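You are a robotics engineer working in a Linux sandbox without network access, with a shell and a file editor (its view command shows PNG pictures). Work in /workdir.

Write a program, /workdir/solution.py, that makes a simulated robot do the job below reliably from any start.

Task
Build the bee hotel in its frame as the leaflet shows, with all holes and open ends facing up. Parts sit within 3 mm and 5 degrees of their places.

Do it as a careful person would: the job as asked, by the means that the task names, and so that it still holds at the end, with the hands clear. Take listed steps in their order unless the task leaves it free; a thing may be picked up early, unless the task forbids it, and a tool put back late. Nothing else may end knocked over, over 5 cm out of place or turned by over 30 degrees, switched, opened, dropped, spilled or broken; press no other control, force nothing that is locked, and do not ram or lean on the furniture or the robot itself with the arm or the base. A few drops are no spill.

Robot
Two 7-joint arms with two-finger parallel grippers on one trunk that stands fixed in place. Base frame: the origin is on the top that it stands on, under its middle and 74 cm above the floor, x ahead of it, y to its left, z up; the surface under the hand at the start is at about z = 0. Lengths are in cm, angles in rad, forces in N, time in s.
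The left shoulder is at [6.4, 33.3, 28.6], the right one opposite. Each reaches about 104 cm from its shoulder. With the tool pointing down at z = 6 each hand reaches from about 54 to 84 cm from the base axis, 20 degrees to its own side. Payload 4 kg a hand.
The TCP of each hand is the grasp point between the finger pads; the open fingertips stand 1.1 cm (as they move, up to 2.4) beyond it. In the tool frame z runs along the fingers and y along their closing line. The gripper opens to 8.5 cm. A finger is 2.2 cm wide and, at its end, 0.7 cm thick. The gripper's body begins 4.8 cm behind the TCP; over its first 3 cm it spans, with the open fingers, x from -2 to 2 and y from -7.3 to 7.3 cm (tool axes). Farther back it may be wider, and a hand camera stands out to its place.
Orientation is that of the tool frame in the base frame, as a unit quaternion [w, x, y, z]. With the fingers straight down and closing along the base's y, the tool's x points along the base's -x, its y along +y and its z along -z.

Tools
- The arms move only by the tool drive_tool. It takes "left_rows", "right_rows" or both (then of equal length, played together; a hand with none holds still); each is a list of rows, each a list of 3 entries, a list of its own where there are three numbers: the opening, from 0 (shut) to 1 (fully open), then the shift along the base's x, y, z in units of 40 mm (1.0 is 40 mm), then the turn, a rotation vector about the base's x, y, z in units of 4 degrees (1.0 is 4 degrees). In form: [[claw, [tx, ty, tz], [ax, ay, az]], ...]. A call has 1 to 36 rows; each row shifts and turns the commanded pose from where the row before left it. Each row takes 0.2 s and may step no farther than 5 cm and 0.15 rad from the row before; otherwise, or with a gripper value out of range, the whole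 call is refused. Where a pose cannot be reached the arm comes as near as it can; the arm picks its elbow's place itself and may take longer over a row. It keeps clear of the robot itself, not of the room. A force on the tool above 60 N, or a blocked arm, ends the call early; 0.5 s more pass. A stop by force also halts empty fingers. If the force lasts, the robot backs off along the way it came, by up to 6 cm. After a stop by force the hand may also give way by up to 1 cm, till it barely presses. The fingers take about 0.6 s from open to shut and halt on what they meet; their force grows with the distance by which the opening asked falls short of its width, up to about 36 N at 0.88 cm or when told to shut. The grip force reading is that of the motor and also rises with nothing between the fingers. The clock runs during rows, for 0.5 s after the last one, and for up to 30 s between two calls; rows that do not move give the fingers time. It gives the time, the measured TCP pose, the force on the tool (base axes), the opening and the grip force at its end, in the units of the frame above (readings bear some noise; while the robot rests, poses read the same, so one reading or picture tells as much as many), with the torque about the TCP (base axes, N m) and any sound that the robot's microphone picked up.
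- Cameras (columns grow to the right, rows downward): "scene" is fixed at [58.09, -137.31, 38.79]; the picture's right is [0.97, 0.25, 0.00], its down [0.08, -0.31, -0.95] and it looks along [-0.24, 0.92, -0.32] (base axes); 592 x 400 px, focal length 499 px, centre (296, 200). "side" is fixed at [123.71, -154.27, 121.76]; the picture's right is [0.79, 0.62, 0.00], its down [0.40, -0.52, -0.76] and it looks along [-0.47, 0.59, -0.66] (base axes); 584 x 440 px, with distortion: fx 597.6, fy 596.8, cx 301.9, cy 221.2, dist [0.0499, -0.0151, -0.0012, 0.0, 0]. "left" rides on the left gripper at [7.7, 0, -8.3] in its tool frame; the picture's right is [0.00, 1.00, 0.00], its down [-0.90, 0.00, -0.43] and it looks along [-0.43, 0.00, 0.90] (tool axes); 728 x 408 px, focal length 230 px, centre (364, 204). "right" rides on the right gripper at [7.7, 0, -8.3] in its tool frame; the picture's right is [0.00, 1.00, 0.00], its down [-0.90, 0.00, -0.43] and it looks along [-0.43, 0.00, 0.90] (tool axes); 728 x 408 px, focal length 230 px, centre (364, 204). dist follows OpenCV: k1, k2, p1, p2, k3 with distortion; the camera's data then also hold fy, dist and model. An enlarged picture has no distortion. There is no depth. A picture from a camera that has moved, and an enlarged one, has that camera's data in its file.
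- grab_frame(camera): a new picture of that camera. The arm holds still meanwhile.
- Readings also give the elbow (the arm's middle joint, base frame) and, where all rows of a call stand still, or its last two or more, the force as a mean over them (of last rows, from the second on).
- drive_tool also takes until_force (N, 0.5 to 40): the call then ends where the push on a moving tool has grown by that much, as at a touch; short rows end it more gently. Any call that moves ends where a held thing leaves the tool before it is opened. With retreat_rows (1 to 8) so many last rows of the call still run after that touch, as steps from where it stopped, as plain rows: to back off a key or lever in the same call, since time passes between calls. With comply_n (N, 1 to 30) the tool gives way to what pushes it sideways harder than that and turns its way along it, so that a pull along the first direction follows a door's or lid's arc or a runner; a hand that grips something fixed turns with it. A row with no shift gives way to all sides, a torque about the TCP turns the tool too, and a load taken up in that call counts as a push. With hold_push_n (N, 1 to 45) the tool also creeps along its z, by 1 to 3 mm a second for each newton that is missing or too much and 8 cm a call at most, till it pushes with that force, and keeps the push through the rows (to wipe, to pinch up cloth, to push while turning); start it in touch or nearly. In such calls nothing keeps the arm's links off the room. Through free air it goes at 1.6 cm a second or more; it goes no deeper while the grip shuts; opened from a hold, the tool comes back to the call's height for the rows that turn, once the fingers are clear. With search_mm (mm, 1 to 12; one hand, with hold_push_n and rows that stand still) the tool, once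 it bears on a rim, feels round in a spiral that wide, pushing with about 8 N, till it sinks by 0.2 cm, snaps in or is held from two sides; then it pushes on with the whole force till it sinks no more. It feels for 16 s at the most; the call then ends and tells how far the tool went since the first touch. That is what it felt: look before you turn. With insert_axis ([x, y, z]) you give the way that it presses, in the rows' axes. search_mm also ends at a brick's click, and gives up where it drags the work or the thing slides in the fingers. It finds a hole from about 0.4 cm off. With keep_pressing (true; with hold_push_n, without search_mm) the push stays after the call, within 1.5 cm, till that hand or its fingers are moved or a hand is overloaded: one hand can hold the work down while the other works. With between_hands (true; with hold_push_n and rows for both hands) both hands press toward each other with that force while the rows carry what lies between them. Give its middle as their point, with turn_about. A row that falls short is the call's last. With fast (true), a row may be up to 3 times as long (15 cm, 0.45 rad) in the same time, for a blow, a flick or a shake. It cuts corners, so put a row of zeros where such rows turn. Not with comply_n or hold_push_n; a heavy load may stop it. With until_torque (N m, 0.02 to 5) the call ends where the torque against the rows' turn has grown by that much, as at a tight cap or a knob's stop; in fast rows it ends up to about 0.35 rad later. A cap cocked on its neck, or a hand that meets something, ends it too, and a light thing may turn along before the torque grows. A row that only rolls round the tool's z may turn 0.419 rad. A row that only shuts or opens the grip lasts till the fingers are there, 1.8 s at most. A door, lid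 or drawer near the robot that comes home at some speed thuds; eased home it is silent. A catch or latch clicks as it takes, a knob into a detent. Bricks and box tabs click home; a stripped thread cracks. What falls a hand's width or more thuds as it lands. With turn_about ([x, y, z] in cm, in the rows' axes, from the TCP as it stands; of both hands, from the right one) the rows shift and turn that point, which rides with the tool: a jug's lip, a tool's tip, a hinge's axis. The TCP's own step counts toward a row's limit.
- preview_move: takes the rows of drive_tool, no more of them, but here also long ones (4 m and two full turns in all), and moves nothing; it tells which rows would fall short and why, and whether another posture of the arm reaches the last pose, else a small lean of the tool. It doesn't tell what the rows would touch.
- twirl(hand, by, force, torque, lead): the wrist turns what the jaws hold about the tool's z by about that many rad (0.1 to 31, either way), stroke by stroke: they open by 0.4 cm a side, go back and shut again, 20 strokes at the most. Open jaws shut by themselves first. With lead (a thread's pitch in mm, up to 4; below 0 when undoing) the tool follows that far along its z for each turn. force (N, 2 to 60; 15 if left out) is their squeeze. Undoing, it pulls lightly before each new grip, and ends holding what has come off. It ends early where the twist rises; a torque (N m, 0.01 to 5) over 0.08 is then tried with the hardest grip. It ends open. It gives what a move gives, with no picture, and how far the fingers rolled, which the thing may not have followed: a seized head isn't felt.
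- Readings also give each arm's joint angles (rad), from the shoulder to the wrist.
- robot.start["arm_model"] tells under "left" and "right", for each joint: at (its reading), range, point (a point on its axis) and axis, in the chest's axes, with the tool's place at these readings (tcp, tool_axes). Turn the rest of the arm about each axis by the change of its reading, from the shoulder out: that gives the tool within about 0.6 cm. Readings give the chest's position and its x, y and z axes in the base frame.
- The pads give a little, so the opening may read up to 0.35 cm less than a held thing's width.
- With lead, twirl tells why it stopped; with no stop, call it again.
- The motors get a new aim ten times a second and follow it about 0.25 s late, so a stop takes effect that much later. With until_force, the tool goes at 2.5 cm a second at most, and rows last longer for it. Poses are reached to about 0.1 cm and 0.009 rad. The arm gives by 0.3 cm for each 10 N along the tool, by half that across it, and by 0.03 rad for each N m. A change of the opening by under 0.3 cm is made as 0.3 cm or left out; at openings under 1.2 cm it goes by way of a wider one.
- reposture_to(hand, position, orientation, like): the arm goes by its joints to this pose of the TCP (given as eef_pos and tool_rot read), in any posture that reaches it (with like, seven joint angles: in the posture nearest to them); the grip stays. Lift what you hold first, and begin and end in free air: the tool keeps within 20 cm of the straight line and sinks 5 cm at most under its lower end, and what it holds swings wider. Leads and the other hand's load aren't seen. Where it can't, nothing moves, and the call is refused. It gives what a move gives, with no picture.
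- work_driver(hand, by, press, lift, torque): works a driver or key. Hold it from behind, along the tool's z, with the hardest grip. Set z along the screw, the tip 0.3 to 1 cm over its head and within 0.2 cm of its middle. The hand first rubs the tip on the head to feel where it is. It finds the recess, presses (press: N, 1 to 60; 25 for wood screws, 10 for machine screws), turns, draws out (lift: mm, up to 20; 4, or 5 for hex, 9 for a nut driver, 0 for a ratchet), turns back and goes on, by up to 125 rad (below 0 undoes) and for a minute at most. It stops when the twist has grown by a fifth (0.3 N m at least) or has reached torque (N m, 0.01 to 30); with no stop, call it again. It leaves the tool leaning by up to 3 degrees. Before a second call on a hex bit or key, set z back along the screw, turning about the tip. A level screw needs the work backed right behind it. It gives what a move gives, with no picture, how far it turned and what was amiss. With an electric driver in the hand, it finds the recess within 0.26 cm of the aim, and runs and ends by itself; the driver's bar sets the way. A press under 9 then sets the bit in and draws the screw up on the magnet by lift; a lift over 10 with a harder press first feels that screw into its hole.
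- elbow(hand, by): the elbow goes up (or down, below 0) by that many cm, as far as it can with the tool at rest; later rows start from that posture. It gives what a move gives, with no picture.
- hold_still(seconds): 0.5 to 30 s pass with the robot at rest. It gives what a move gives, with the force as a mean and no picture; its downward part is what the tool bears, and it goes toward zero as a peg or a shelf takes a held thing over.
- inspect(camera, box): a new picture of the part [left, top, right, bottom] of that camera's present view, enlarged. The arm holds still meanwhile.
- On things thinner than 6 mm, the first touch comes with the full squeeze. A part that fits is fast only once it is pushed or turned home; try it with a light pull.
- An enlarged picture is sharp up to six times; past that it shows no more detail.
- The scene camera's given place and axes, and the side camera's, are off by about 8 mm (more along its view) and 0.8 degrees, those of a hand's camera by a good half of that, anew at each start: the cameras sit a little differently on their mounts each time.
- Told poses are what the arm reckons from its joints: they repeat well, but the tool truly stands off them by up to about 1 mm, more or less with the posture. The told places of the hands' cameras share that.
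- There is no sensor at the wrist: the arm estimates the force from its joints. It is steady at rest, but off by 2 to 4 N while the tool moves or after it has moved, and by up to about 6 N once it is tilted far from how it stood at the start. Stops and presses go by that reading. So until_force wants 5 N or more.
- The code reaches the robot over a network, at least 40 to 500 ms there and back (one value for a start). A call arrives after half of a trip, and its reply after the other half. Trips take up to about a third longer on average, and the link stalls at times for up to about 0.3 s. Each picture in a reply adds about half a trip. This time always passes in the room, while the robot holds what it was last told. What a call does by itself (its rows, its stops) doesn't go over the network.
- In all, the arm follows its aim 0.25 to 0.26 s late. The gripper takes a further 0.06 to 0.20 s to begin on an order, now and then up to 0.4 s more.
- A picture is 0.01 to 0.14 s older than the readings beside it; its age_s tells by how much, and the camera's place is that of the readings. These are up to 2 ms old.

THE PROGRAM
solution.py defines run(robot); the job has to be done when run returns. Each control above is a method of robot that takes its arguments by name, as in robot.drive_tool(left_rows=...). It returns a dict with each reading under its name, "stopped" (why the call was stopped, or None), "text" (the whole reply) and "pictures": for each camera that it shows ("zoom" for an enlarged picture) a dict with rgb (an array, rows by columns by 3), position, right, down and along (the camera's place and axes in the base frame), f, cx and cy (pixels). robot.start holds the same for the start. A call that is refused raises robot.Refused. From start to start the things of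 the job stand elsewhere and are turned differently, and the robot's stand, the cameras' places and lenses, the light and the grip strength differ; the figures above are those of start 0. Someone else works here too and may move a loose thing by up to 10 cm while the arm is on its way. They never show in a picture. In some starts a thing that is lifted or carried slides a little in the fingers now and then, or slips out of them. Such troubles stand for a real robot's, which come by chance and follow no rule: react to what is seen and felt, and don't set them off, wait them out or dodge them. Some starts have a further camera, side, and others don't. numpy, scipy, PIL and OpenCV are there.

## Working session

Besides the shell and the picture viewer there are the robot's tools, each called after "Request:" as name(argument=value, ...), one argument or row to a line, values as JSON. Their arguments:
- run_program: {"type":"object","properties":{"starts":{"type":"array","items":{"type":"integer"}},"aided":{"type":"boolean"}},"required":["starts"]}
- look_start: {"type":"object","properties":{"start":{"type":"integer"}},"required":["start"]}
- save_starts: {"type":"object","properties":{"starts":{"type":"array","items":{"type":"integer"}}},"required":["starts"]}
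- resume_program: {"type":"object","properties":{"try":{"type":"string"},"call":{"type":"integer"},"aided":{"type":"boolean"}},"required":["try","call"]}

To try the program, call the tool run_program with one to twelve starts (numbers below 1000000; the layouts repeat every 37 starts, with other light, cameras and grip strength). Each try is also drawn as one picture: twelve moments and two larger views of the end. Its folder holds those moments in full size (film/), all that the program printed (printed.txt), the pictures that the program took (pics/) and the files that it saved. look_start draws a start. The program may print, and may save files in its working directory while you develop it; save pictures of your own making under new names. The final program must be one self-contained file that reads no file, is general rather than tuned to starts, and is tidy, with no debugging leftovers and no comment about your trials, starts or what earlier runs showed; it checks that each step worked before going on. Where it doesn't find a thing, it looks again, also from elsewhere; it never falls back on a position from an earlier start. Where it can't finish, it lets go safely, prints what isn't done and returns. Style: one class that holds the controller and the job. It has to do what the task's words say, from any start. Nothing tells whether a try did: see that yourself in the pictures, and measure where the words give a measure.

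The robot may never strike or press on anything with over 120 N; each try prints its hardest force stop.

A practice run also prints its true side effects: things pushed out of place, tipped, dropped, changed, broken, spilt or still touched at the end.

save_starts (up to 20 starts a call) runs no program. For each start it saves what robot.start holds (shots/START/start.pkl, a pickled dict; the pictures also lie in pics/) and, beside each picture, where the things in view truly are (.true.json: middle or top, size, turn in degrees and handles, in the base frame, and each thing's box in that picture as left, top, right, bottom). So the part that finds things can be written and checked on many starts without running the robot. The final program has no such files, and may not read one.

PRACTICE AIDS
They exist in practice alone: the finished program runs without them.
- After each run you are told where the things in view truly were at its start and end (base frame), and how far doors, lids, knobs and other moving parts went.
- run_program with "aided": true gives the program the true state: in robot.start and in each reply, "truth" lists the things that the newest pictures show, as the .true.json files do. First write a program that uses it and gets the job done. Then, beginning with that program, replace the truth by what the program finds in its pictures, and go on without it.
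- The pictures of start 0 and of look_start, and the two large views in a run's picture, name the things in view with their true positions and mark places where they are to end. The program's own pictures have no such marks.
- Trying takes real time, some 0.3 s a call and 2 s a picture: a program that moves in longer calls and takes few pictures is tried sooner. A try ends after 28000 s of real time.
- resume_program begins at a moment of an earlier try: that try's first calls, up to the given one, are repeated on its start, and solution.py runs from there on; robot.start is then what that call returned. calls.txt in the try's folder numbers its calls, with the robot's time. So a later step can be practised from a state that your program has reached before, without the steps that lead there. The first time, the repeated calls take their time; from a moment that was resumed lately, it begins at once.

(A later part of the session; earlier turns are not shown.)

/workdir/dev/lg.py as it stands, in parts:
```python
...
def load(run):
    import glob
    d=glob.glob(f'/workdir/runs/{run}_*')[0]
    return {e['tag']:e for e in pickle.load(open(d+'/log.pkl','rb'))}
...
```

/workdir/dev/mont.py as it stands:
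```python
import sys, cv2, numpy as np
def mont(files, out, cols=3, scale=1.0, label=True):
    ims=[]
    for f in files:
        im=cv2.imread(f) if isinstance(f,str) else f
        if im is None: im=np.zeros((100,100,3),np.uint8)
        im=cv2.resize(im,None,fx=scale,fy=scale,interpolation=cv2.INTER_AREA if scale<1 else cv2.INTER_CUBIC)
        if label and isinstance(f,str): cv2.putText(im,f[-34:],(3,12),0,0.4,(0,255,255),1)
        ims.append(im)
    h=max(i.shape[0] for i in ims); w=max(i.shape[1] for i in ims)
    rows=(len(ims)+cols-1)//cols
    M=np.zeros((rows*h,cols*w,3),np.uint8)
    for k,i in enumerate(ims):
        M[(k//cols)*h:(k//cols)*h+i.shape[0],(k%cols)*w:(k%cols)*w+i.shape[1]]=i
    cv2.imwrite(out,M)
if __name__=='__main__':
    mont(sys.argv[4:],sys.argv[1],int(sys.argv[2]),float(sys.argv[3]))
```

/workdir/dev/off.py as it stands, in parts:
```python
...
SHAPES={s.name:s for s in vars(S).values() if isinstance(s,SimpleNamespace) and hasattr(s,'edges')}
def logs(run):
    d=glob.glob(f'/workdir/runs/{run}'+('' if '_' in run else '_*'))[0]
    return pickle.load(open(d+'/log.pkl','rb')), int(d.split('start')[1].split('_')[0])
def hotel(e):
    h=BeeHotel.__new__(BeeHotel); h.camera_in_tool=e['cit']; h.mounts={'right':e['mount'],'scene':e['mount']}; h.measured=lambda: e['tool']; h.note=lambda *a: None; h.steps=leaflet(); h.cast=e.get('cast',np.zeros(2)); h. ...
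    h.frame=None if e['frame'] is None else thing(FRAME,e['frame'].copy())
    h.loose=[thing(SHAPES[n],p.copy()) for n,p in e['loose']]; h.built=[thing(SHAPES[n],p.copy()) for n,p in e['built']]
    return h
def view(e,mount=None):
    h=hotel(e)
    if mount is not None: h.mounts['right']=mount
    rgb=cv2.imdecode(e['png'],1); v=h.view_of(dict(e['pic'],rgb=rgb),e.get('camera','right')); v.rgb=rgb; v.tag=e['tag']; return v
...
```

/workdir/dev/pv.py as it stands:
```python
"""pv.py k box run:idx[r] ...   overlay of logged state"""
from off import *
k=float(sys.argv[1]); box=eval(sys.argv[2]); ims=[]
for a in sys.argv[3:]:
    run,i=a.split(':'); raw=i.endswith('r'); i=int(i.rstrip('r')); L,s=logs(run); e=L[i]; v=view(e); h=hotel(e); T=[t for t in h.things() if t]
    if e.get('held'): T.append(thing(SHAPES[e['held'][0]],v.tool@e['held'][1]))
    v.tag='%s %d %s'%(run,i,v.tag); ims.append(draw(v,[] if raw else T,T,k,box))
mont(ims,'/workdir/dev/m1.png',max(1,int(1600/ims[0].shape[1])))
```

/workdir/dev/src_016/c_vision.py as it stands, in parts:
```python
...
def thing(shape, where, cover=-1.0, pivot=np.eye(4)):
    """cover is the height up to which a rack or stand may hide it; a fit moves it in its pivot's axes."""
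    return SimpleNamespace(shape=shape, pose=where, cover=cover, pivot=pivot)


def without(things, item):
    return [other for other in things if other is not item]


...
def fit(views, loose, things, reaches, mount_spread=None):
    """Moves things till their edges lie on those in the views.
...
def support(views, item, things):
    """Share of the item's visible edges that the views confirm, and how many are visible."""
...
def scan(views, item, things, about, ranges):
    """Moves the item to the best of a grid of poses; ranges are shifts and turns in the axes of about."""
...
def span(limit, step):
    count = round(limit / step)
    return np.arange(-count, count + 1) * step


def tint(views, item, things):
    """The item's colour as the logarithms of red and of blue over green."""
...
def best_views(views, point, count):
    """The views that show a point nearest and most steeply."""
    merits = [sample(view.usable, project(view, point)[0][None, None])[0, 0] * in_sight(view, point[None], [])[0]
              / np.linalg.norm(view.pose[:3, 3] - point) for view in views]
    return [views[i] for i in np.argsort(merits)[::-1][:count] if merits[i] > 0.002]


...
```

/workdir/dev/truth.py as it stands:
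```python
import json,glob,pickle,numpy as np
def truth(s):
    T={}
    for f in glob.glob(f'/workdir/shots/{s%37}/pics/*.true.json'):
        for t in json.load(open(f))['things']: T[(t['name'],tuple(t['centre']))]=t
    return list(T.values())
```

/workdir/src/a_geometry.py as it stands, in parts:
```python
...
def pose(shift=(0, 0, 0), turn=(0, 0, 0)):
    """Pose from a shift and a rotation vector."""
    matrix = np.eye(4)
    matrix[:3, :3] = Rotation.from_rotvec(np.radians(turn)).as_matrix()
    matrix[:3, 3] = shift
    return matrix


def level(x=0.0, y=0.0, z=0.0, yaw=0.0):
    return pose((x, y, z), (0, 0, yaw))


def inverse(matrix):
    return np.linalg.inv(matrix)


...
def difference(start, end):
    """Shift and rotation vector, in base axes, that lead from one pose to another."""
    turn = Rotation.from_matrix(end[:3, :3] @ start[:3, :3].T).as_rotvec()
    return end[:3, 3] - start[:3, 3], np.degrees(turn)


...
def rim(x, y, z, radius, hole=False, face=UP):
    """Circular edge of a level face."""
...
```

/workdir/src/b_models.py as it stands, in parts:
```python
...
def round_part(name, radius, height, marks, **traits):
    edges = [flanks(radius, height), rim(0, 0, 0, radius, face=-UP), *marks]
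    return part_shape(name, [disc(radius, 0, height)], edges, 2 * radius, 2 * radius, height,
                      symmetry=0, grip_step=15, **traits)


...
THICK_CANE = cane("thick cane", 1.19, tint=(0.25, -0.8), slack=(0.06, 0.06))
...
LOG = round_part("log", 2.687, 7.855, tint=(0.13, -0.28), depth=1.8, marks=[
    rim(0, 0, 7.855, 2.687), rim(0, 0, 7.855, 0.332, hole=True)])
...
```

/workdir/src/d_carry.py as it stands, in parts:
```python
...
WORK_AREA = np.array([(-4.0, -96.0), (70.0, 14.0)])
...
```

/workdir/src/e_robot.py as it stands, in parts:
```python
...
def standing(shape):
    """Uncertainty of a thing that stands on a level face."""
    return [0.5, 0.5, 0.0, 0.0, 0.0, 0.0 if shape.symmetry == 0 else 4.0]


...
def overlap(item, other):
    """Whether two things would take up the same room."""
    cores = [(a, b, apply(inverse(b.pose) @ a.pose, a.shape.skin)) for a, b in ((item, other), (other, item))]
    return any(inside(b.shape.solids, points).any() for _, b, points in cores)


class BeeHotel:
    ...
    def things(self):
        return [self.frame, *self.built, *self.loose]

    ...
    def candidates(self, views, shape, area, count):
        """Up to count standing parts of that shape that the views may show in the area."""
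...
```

View /workdir/dev/m1.png

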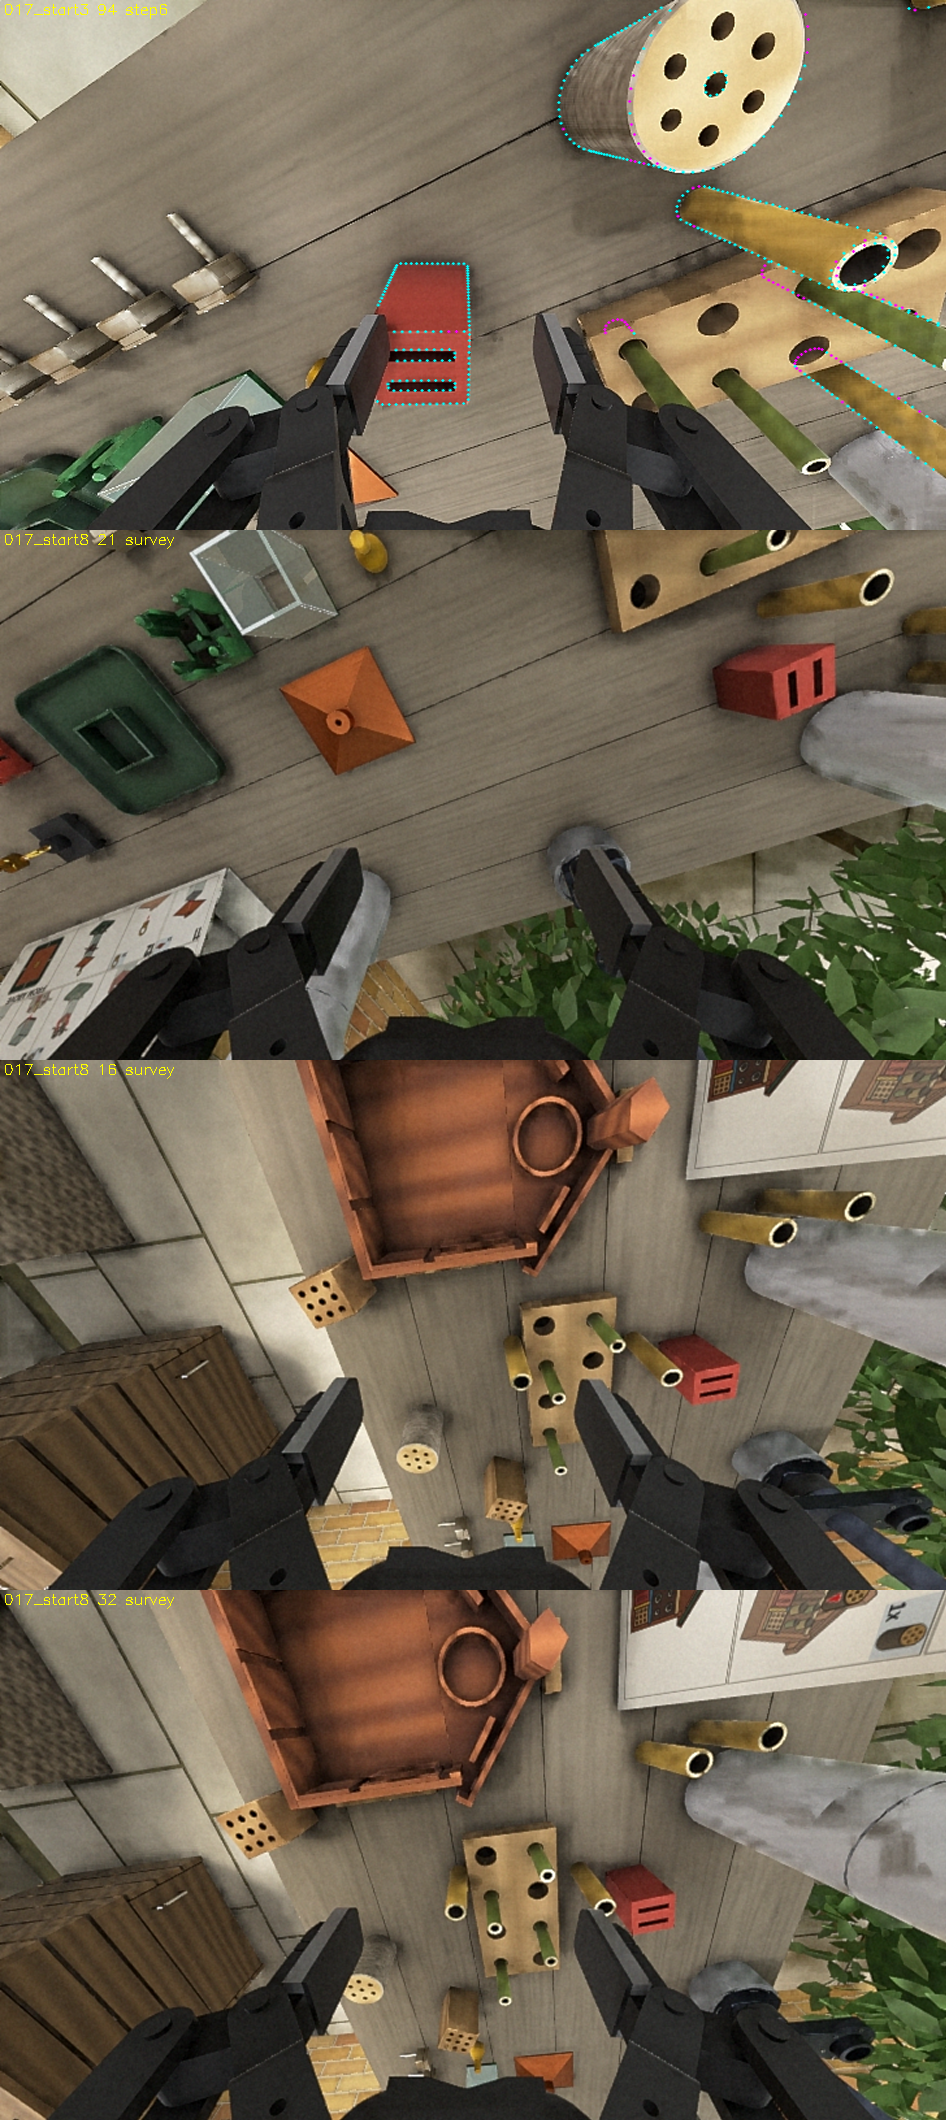

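```bash
cd /workdir/dev; cat > t11.py <<'EOF'
import pickle,sys,glob,numpy as np
np.set_printoptions(precision=2,suppress=True,linewidth=200)
st=pickle.load(open(sorted(glob.glob('/workdir/shots/*/start.pkl'))[0],'rb'))
for j in st['arm_model']['right']['joints'] if 'joints' in st['arm_model']['right'] else [st['arm_model']['right']]: print(j)
for d in sorted(glob.glob('/workdir/runs/01[67]_start*')):
    T=pickle.load(open(d+'/trace.pkl','rb')); J=np.array([t[9] for t in T]); E=np.array([np.linalg.norm(t[5]) for t in T if not t[10]])
    print(d[-11:],J.min(0),J.max(0),'err>1.5:',(E>1.5).sum())
T=pickle.load(open('/workdir/runs/017_start3/trace.pkl','rb'))
for t in T:
    if t[1]>12 and t[0] in('step3','step4','step5'): print(t[0],t[1],t[4],np.array(t[9]))
EOF
python3 t11.py
```

```text
{'at': [-0.26738, 0.15725, 0.43162, 1.56085, -0.06615, 1.43676, -2.43927], 'range': [[-3.05433, 3.05433], [-2.19911, 2.19911], [-3.05433, 3.05433], [0.03491, 2.53073], [-3.05433, 3.05433], [-2.04204, 2.04204], [-3.05433, 3.05433]], 'point': [[6.0, -33.0, -12.83], [5.86, -33.52, 0.0], [8.87, -35.0, 20.78], [12.45, -35.39, 41.52], [28.62, -48.25, 38.72], [36.64, -55.03, 37.31], [36.67, -55.03, 20.57]], 'axis': [[0.0, 0.0, 1.0], [0.2642, 0.9645, 0.0], [-0.1511, 0.0414, -0.9877], [0.6385, 0.7668, -0.0655], [-0.7561, 0.6409, 0.1324], [0.6466, 0.7629, 0.0], [-0.0009, 0.0008, 1.0]], 'slides': [False, False, False, False, False, False, False], 'tcp': [36.68, -55.04, 6.36], 'tool_axes': [[-1.0, 0.0007, -0.0009], [0.0007, 1.0, -0.0008], [0.0009, -0.0008, -1.0]]}
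/016_start1 [-0.92  0.07 -0.76  0.87 -0.59  0.4  -2.57] [0.69 1.04 0.55 2.49 0.47 1.57 1.62] err>1.5: 0
/016_start3 [-0.92  0.08 -0.76  0.47 -0.78  0.18 -2.57] [2.56 1.26 2.22 2.52 0.3  1.71 2.33] err>1.5: 0
/016_start4 [-0.96  0.1  -0.46  0.84 -0.34  0.38 -2.62] [0.88 1.07 0.71 2.48 0.35 1.83 1.74] err>1.5: 0
/016_start5 [-1.06  0.1  -0.46  0.54 -0.56  0.39 -2.49] [1.4  1.19 0.92 2.48 0.19 1.52 2.2 ] err>1.5: 0
/016_start6 [-1.26 -0.09 -0.8   0.78 -0.53  0.38 -2.7 ] [0.78 1.06 0.46 2.48 0.36 1.51 1.8 ] err>1.5: 0
/016_start7 [-1.1   0.01 -1.05  0.44 -0.5   0.53 -2.67] [0.94 1.24 0.79 2.48 0.54 1.52 2.15] err>1.5: 0
/016_start8 [-1.11  0.02 -1.07  0.86 -0.22  0.53 -2.6 ] [0.64 1.03 0.38 2.12 0.48 1.44 1.95] err>1.5: 0
/016_start9 [-1.07 -0.01 -0.77  0.96 -0.46  0.4  -2.47] [0.75 1.03 0.61 2.49 0.62 1.54 1.97] err>1.5: 0
/017_start3 [-0.91 -1.24 -0.77  0.87 -0.35  0.37 -2.58] [3.06 1.04 2.26 2.5  1.22 1.72 1.58] err>1.5: 32
017_start40 [-0.98 -1.23 -0.84  0.87 -0.34  0.38 -2.59] [3.06 1.04 2.27 2.52 1.2  1.81 1.57] err>1.5: 32
017_start42 [-0.81  0.14 -0.55  0.53 -0.85  0.43 -2.5 ] [1.4  1.19 1.24 2.5  0.25 1.49 1.89] err>1.5: 0
017_start44 [-1.02  0.03 -0.92  0.48 -0.53  0.37 -2.67] [0.68 1.23 0.75 2.49 0.37 1.5  1.93] err>1.5: 0
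017_start45 [-1.04  0.08 -0.98  0.87 -0.93  0.37 -2.63] [0.58 1.06 0.71 2.49 0.69 1.44 1.84] err>1.5: 0
/017_start5 [-0.78  0.13 -0.93  0.54 -0.57  0.37 -2.49] [1.31 1.19 0.82 2.5  0.49 1.49 1.91] err>1.5: 0
/017_start7 [-1.33  0.02 -1.06  0.46 -0.77  0.38 -2.67] [0.94 1.23 1.1  2.5  0.51 1.52 1.94] err>1.5: 0
/017_start8 [-1.31  0.03 -1.28  1.53 -0.05  0.97 -2.62] [0.58 0.5  0.31 1.96 0.41 1.44 1.57] err>1.5: 0
step3 16 [46.57, -74.45, 13.63] [-0.7   0.79  0.18  1.24 -0.14  1.13 -0.68]
step3 49 [56.95, -46.97, 13.93] [-0.4   0.68 -0.22  1.46  0.16  1.01  0.13]
step4 17 [24.53, -8.05, 18.02] [ 1.54  0.21  0.73  2.14 -0.18  0.85 -2.38]
step4 17 [23.06, -16.56, 12.57] [ 1.1   0.17  0.39  2.42 -0.12  0.58 -0.53]
step4 89 [57.01, -54.02, 16.79] [-0.18  0.7   0.38  1.33 -0.27  1.16  0.59]
step5 27 [23.66, -33.79, 17.97] [ 1.81  0.34  2.26  2.47 -0.32  0.93 -2.11]
step5 26 [15.87, -36.8, 12.99] [ 1.63 -0.6   1.86  2.47  0.43  0.99 -0.83]
step5 22 [26.96, -28.08, 18.06] [ 1.86  0.3   1.97  2.39 -0.35  0.9  -2.11]
step5 22 [20.35, -33.52, 12.93] [ 1.82 -0.68  1.7   2.44  0.51  0.98 -1.13]
step5 19 [29.58, -37.05, 12.97] [ 2.13 -0.83  1.8   2.14  0.7   1.29 -0.77]
step5 16 [41.63, -34.99, 16.9] [ 2.36 -0.9   1.87  1.71  0.68  1.54 -0.68]
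```

```bash
cd /workdir/dev; cat > t12.py <<'EOF'
from off import *
L,s=logs('017_start8'); e=L[-1]; h=hotel(e)
print([(t.shape.name,t.pose[:2,3].round(1)) for t in h.loose if 'thick' in t.shape.name])
for rng in (range(0,12),range(13,21),range(29,37)):
    V=[view(L[i],e['mount']) for i in rng]
    for c in h.candidates(V,THICK_CANE,WORK_AREA,8): print(c.pose[:2,3].round(1),round(c.merit,2),tint(best_views(V,c.pose[:3,3]+[0,0,9],4),c,[]),[overlap(c,t) for t in h.loose].count(True))
    for xy in ((10.2,-39.9),):
        c=thing(THICK_CANE,level(*xy)); near=best_views(V,c.pose[:3,3]+[0,0,9],4); fit(near,[(c,standing(THICK_CANE))],[],(0.3,0.2,0.12)); print(' true',c.pose[:2,3],len(near),support(near,c,[]),tint(near,c,[]))
EOF
python3 t12.py
```

```text
[('thick cane', array([ 15.7, -38.6])), ('thick cane', array([ 38.9, -26.4])), ('thick cane', array([ 23. , -24.6]))]
[ 23.1 -24.7] 0.89 [ 0.263 -0.782] 1
[ 38.9 -26.4] 0.93 [ 0.221 -0.75 ] 1
[ 15.8 -38.6] 0.92 [ 0.234 -0.747] 1
[ 15.8 -38.8] 0.52 [ 0.235 -0.748] 1
[ 48.  -77.5] 0.28 [ 0.225 -0.468] 0
[ 22.8 -24.7] 0.55 [ 0.269 -0.784] 1
[ 38.7 -26.2] 0.53 [ 0.185 -0.753] 1
[ 23.  -24.9] 0.52 [ 0.26  -0.775] 1
 true [ 10.084 -39.912] 4 (np.float64(0.6059141295050476), 377) [ 0.169 -0.404]
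[ 23.1 -24.7] 0.85 [ 0.269 -0.783] 1
[ 38.9 -26.4] 0.88 [ 0.219 -0.786] 1
[ 15.7 -38.6] 0.92 [ 0.235 -0.769] 1
[ 23.1 -24.7] 0.86 [ 0.269 -0.784] 1
[ 48.  -77.7] 0.22 [ 0.183 -0.321] 0
[ 38.9 -26.4] 0.85 [ 0.222 -0.796] 1
[ 15.7 -38.6] 0.91 [ 0.235 -0.769] 1
[ 10.1 -39.9] 0.44 [ 0.167 -0.424] 0
 true [ 10.094 -39.93 ] 4 (np.float64(0.5965447114874418), 377) [ 0.164 -0.415]
[ 23.1 -24.7] 0.92 [ 0.249 -0.809] 1
[ 39.  -26.4] 0.9 [ 0.221 -0.821] 1
[ 15.8 -38.6] 0.95 [ 0.219 -0.766] 1
[ 46.8 -76.5] 0.25 [ 0.232 -1.072] 1
[ 23.  -24.6] 0.74 [ 0.258 -0.798] 1
[ 15.8 -38.6] 0.94 [ 0.22  -0.765] 1
[ 29.4 -17.9] 0.31 [ 0.031 -0.642] 1
[ 38.7 -26.3] 0.56 [ 0.228 -0.744] 1
 true [ 10.109 -39.915] 4 (np.float64(0.6300559447523444), 376) [ 0.086 -0.227]
```

```bash
cd /workdir/dev; cat > t13.py <<'EOF'
from off import *
for run in sys.argv[1:]:
  L,s=logs(run); print('##',run); g={}
  for i,e in enumerate(L):
    if not e['held'] or e['camera']!='right': continue
    g.setdefault(e['tag'],e['held'][1])
    if i+1<len(L) and L[i+1]['camera']=='scene': continue
    v=view(e); h=hotel(e); sh=SHAPES[e['held'][0]]; ih=g[e['tag']]; tool=v.tool; T=h.things()
    kept,slid=(thing(sh,tool@ih,pivot=inverse(ih)) for _ in range(2)); raw=support([v],kept,T)[0]
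    scan([v],slid,T,tool,[span(1.5,0.15),0,span(1.5,0.15),0,span(21,1.5),0])
    for q in (kept,slid):
        fit([v],[(q,[0.2,0.1,0.2,0.5,1.5,0.5])],T,(0.3,0.2,0.12,0.08)); q.m=support([v],q,T); q.d=np.r_[difference(ih,inverse(tool)@q.pose)][[0,2,4]].round(1)
    if slid.m[0]>kept.m[0]+0.03 or kept.m[0]<0.85 or np.abs(kept.d*[5,5,0.5]).max()>1: print(i,e['tag'],sh.name,'raw %.2f kept %.2f/%d'%(raw,*kept.m),kept.d,'slid %.2f/%d'%slid.m,slid.d)
EOF
python3 t13.py 017_start45 017_start42 017_start5 017_start40 017_start7
```

```text
## 017_start45
15 step0 grooved shelf raw 0.55 kept 0.84/78 [-0.1 -0.  -0.1] slid 0.88/78 [-0.1 -0.  -0.1]
26 step1 plain shelf raw 0.51 kept 0.84/79 [ 0.1 -0.   0.3] slid 0.96/119 [ 0.5 -0.5  4.9]
50 step3 divider raw 0.81 kept 0.84/63 [-0.   0.1 -0.2] slid 0.93/58 [ 0.4 -0.2 13.5]
96 step7 cane plate raw 0.64 kept 0.85/248 [-0.  -0.1 -0.1] slid 0.85/248 [-0.  -0.1 -0.2]
129 step10 thick cane raw 0.76 kept 0.83/84 [-0.1  0.  -0.1] slid 0.82/86 [-0.1  0.3  2.7]
## 017_start42
162 step13 thin cane raw 0.77 kept 0.87/64 [-0.1  0.  -0.4] slid 0.91/69 [-0.2  0.1 -0.1]
196 step16 log raw 0.67 kept 0.79/119 [-0.3  0.2 -1.4] slid 0.62/123 [ 0.2 -0.3 11.2]
197 step16 log raw 0.64 kept 0.70/119 [-0.1  0.1 -1.1] slid 0.70/120 [-0.3  0.2  0.5]
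198 step16 log raw 0.69 kept 0.82/120 [-0.3  0.2 -1.5] slid 0.78/120 [-0.3  0.2 -1.4]
208 step17 roof board raw 0.63 kept 0.94/105 [-0.3  0.  -1.4] slid 0.92/103 [-0.3 -0.2 -2. ]
223 step18 roof board raw 0.99 kept 0.93/107 [-0.   0.1 -0. ] slid 0.98/110 [0.  0.3 0.4]
224 step18 roof board raw 0.80 kept 0.84/106 [-0.1 -0.  -1.2] slid 0.97/89 [-0.2 -0.4 -3.2]
## 017_start5
108 step7 cane plate raw 0.79 kept 0.83/250 [ 0.  -0.  -0.2] slid 0.83/250 [ 0.  -0.  -0.2]
119 step8 thick cane raw 0.27 kept 0.69/83 [-0.7  0.1 -3.3] slid 0.97/87 [-1.2  1.3 -4.8]
120 step8 thick cane raw 0.29 kept 0.67/83 [-0.7  0.1 -2.8] slid 0.97/88 [-1.2  1.3 -4.8]
121 step8 thick cane raw 0.44 kept 0.57/81 [ 0.1  0.2 -0.2] slid 0.95/87 [-1.2  1.3 -4.7]
131 step9 thick cane raw 0.73 kept 0.93/84 [ 0.   0.2 -0.2] slid 0.98/79 [-0.   0.3  0.2]
212 step16 log raw 0.70 kept 0.70/118 [-0.1  0.1 -0.8] slid 0.78/118 [-0.2  0.1 -1.2]
213 step16 log raw 0.80 kept 0.79/118 [-0.   0.  -0.4] slid 0.80/118 [-0.1  0.  -0.6]
223 step17 roof board raw 0.88 kept 0.91/105 [-0.  0.  0.] slid 0.95/99 [-0.3  0.3 -1.3]
235 step18 roof board raw 0.69 kept 0.81/99 [-0.2  0.1 -1.3] slid 0.93/100 [-0.3  0.3 -2.4]
## 017_start40
26 step1 plain shelf raw 0.93 kept 0.91/69 [ 0.1 -0.2  0.9] slid 0.95/60 [-0.1 -0.4 -0.7]
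40 step2 divider raw 0.86 kept 0.91/50 [ 0.1 -0.   0.6] slid 0.96/49 [ 0.5 -0.1 15.6]
52 step3 divider raw 0.67 kept 0.76/50 [0.3 0.1 0.6] slid 0.74/54 [ 1.1  1.1 21.6]
53 step3 divider raw 0.58 kept 0.68/62 [ 0.1 -0.1  0.2] slid 0.96/66 [0.6 1.1 0.5]
66 step4 drilled block raw 0.40 kept 0.94/183 [0.1 0.4 0.4] slid 0.93/185 [0.1 0.4 0.4]
## 017_start7
104 step7 cane plate raw 0.15 kept 0.85/247 [-0.   0.6 -0.8] slid 0.86/247 [-0.   0.6 -0.6]
105 step7 cane plate raw 0.18 kept 0.84/247 [-0.   0.6 -0.6] slid 0.84/248 [-0.   0.6 -0.3]
226 step17 roof board raw 0.54 kept 0.91/115 [-0.1  0.3  0.2] slid 0.90/117 [-0.1  0.9  0.2]
```

```bash
cd /workdir/dev; grep -A8 "step 16" ../runs/017_start5/notes.txt | cut -c1-120; cat > t14.py <<'EOF'
from off import *
V=[]
for run in ('017_start5','017_start42','017_start45','017_start7'):
    L,s=logs(run)
    idx=[i for i,e in enumerate(L) if e['tag']=='step16' and not e['held'] and any(n=='log' for n,_ in e['loose'])]
    es=[L[i] for i in idx[-2:]]; h=hotel(es[-1]); lg=[t for t in h.loose if t.shape is LOG][0]
    V.append(([view(e) for e in es],lg,h))
for R in (2.6,2.65,2.687):
  for r in (2.5,2.55,2.6,2.687):
    for z in (7.8,7.86,7.92):
        sh=round_part('log',R,z,marks=[rim(0,0,z,r),rim(0,0,z,0.332,hole=True)]); o=[]
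        for vs,lg,h in V:
            t=thing(sh,lg.pose); T=without(h.things(),lg); fit(vs,[(t,standing(sh))],T,(0.3,0.2,0.12)); o.append(support(vs,t,T)[0])
        if np.mean(o)>0.86 or (R==2.687 and r==2.687): print(R,r,z,np.array(o))
EOF
python3 t14.py;  python3 pv.py 2 "(200,0,560,300)" 017_start5:209 017_start5:210 017_start5:211
```

```text
== step 16 t 1135.30 #208
pick log 9.17 195 30 [ 15.22 -30.17  -0.  ] #208
  seen [-0.15 -0.21  0.  ] (0.32,122) #209
pick log 6.92 180 21 [ 18.97 -34.29  -0.  ] #209
  seen [ 0.03 -0.03 -0.  ] (0.75,122) #210
  seen [-0.01  0.   -0.  ] (0.71,122) #211
    gap 5.35 #211
  way [(14, 5.5), (6, 8.6), (4, 8.6)] #211
    in hand [-0.19 -0.05  0.12  0.09 -1.16 -0.03] (0.78,118) SLID #212
2.687 2.55 7.86 [0.854 0.79  0.906 0.916]
2.687 2.6 7.86 [0.868 0.755 0.906 0.934]
2.687 2.687 7.8 [0.75  0.687 0.889 0.958]
2.687 2.687 7.86 [0.73  0.792 0.877 0.924]
2.687 2.687 7.92 [0.759 0.801 0.86  0.863]
```

View /workdir/dev/m1.png

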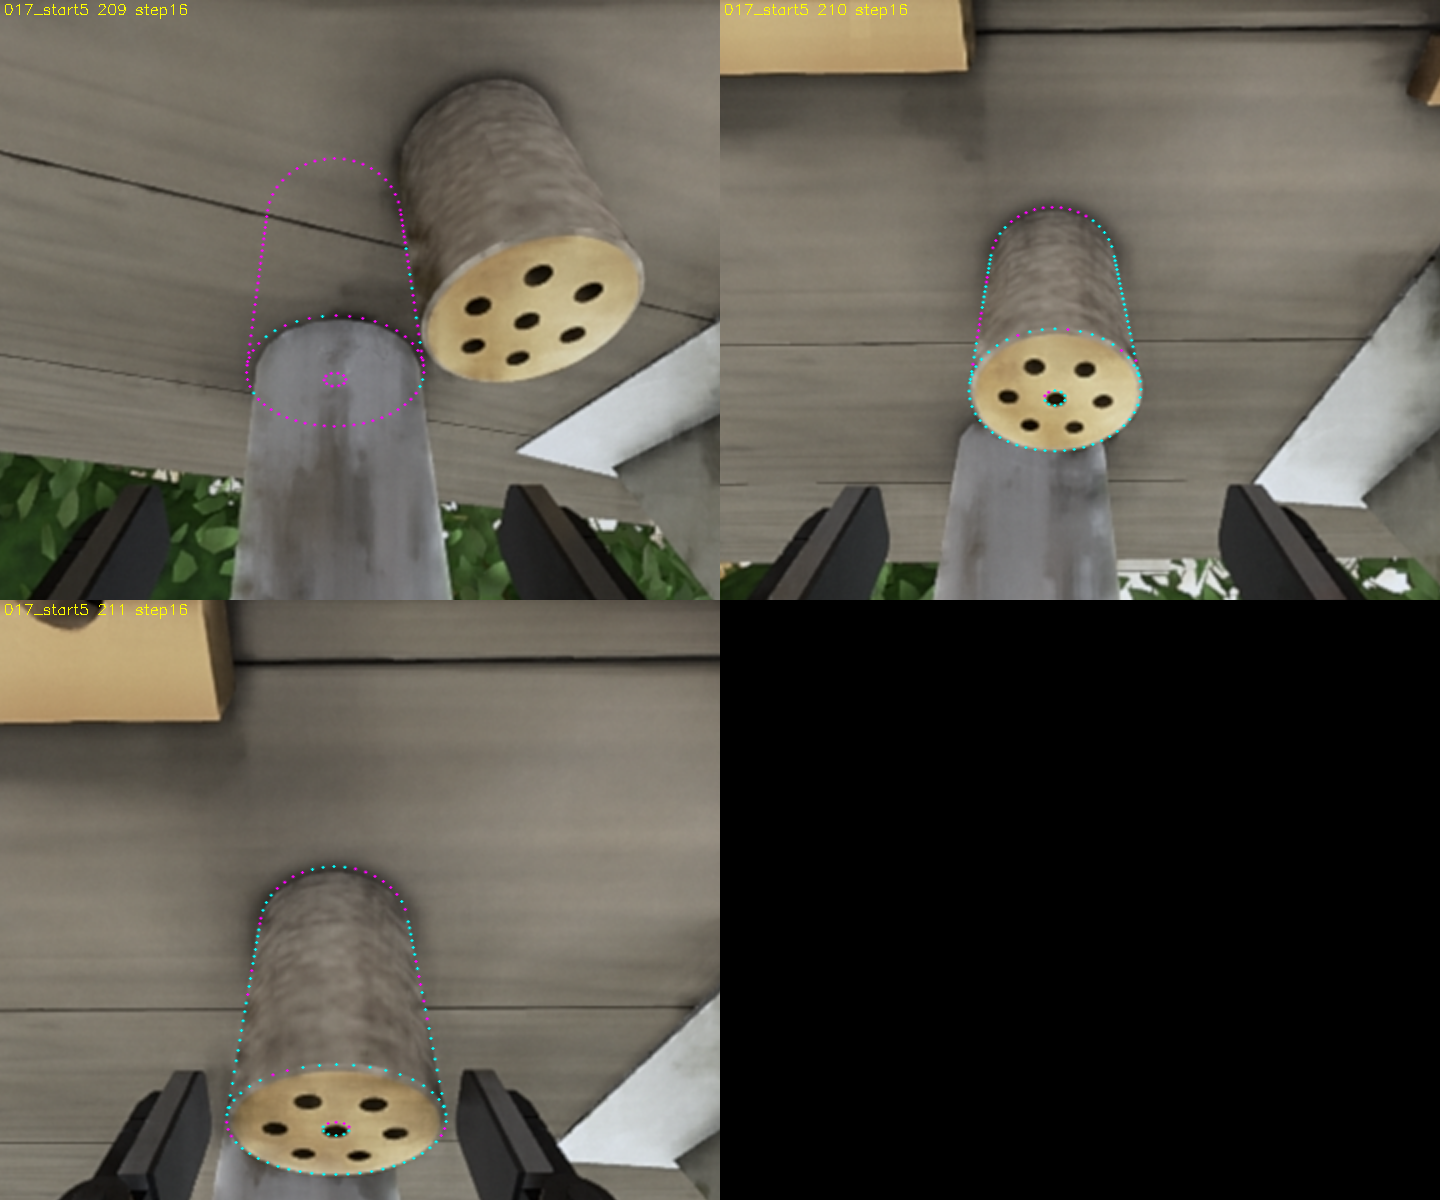

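```bash
cd /workdir/dev; cat > t15.py <<'EOF'
from off import *
L,s=logs('017_start5')
old=[p for n,p in L[205]['loose'] if n=='log'][0]; new=[p for n,p in L[211]['loose'] if n=='log'][0]
out=[]
for i in list(range(0,12))+list(range(14,210,3)):
    e=L[i]
    if e['camera']!='right': continue
    v=view(e,L[20]['mount']); a,b=(support([v],thing(LOG,p),[]) for p in (old,new))
    if min(a[1],b[1])>60: out.append('%d%s:%.1f/%.1f'%(i,e['tag'][4:].join('()'),a[0],b[0]))
print(' '.join(out))
for d in sorted(glob.glob('/workdir/runs/017_start[457]*')):
    T=pickle.load(open(d+'/trace.pkl','rb')); E=np.array([(np.linalg.norm(t[5]),np.linalg.norm(t[6])) for t in T if not t[10]]); print(d[-8:],np.sort(E,0)[-3:].T.round(1).tolist())
EOF
python3 t15.py
```

```text
0(ey):0.2/0.3 1(ey):0.2/0.1 2(ey):0.2/0.1 3(ey):0.2/0.2 4(ey):0.2/0.1 5(ey):0.2/0.1 6(ey):0.2/0.2 7(ey):0.2/0.1 17(0):0.3/0.1 23(0):0.2/0.1 35(1):0.2/0.1 71(4):0.3/0.2 92(5):0.2/0.2 98(6):0.2/0.1 101(6):0.2/0.1 119(8):0.2/0.1 131(9):0.2/0.2 134(9):0.2/0.2 152(11):0.5/0.2 155(11):0.4/0.2 164(12):0.3/0.1 170(12):0.2/0.1 188(14):0.3/0.1 194(14):0.2/0.1 197(15):0.3/0.1 209(16):0.0/0.2
_start40 [[13.5, 14.5, 14.6], [3.0, 3.1, 3.6]]
_start42 [[0.2, 0.3, 0.3], [0.6, 0.7, 0.7]]
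_start44 [[0.3, 0.4, 0.4], [0.6, 0.6, 0.6]]
_start45 [[0.3, 0.5, 0.5], [0.6, 0.6, 0.6]]
7_start5 [[0.3, 0.3, 0.3], [0.6, 0.6, 0.6]]
7_start7 [[0.4, 0.4, 0.4], [0.6, 0.6, 0.7]]
```

```bash
cd /workdir/dev; sed -i "s/L\[20\]\['mount'\]/L[209]['mount']/; /^for d in/,\$d" t15.py; python3 t15.py
```

```text
0(ey):0.7/0.1 1(ey):0.7/0.1 2(ey):0.7/0.2 3(ey):0.8/0.1 4(ey):0.7/0.1 5(ey):0.7/0.1 6(ey):0.7/0.1 7(ey):0.7/0.1 17(0):0.6/0.2 23(0):0.6/0.1 92(5):0.5/0.3 98(6):0.6/0.1 101(6):0.6/0.3 119(8):0.8/0.1 131(9):0.8/0.2 134(9):0.6/0.2 143(10):0.6/0.1 152(11):0.4/0.2 155(11):0.7/0.2 170(12):0.7/0.2 194(14):0.5/0.2 197(15):0.7/0.1 209(16):0.1/0.7
```

```bash
cd /workdir/dev; python3 pv.py 1.1 "(130,0,600,330)" 016_start7:145r 016_start7:146r 016_start7:147r 016_start7:148r 015_start7:106r 015_start7:107r 015_start7:108r 015_start7:109r 016_start8:49r 016_start8:50r 016_start8:51r 016_start8:52r
```

```text
(no output)
```

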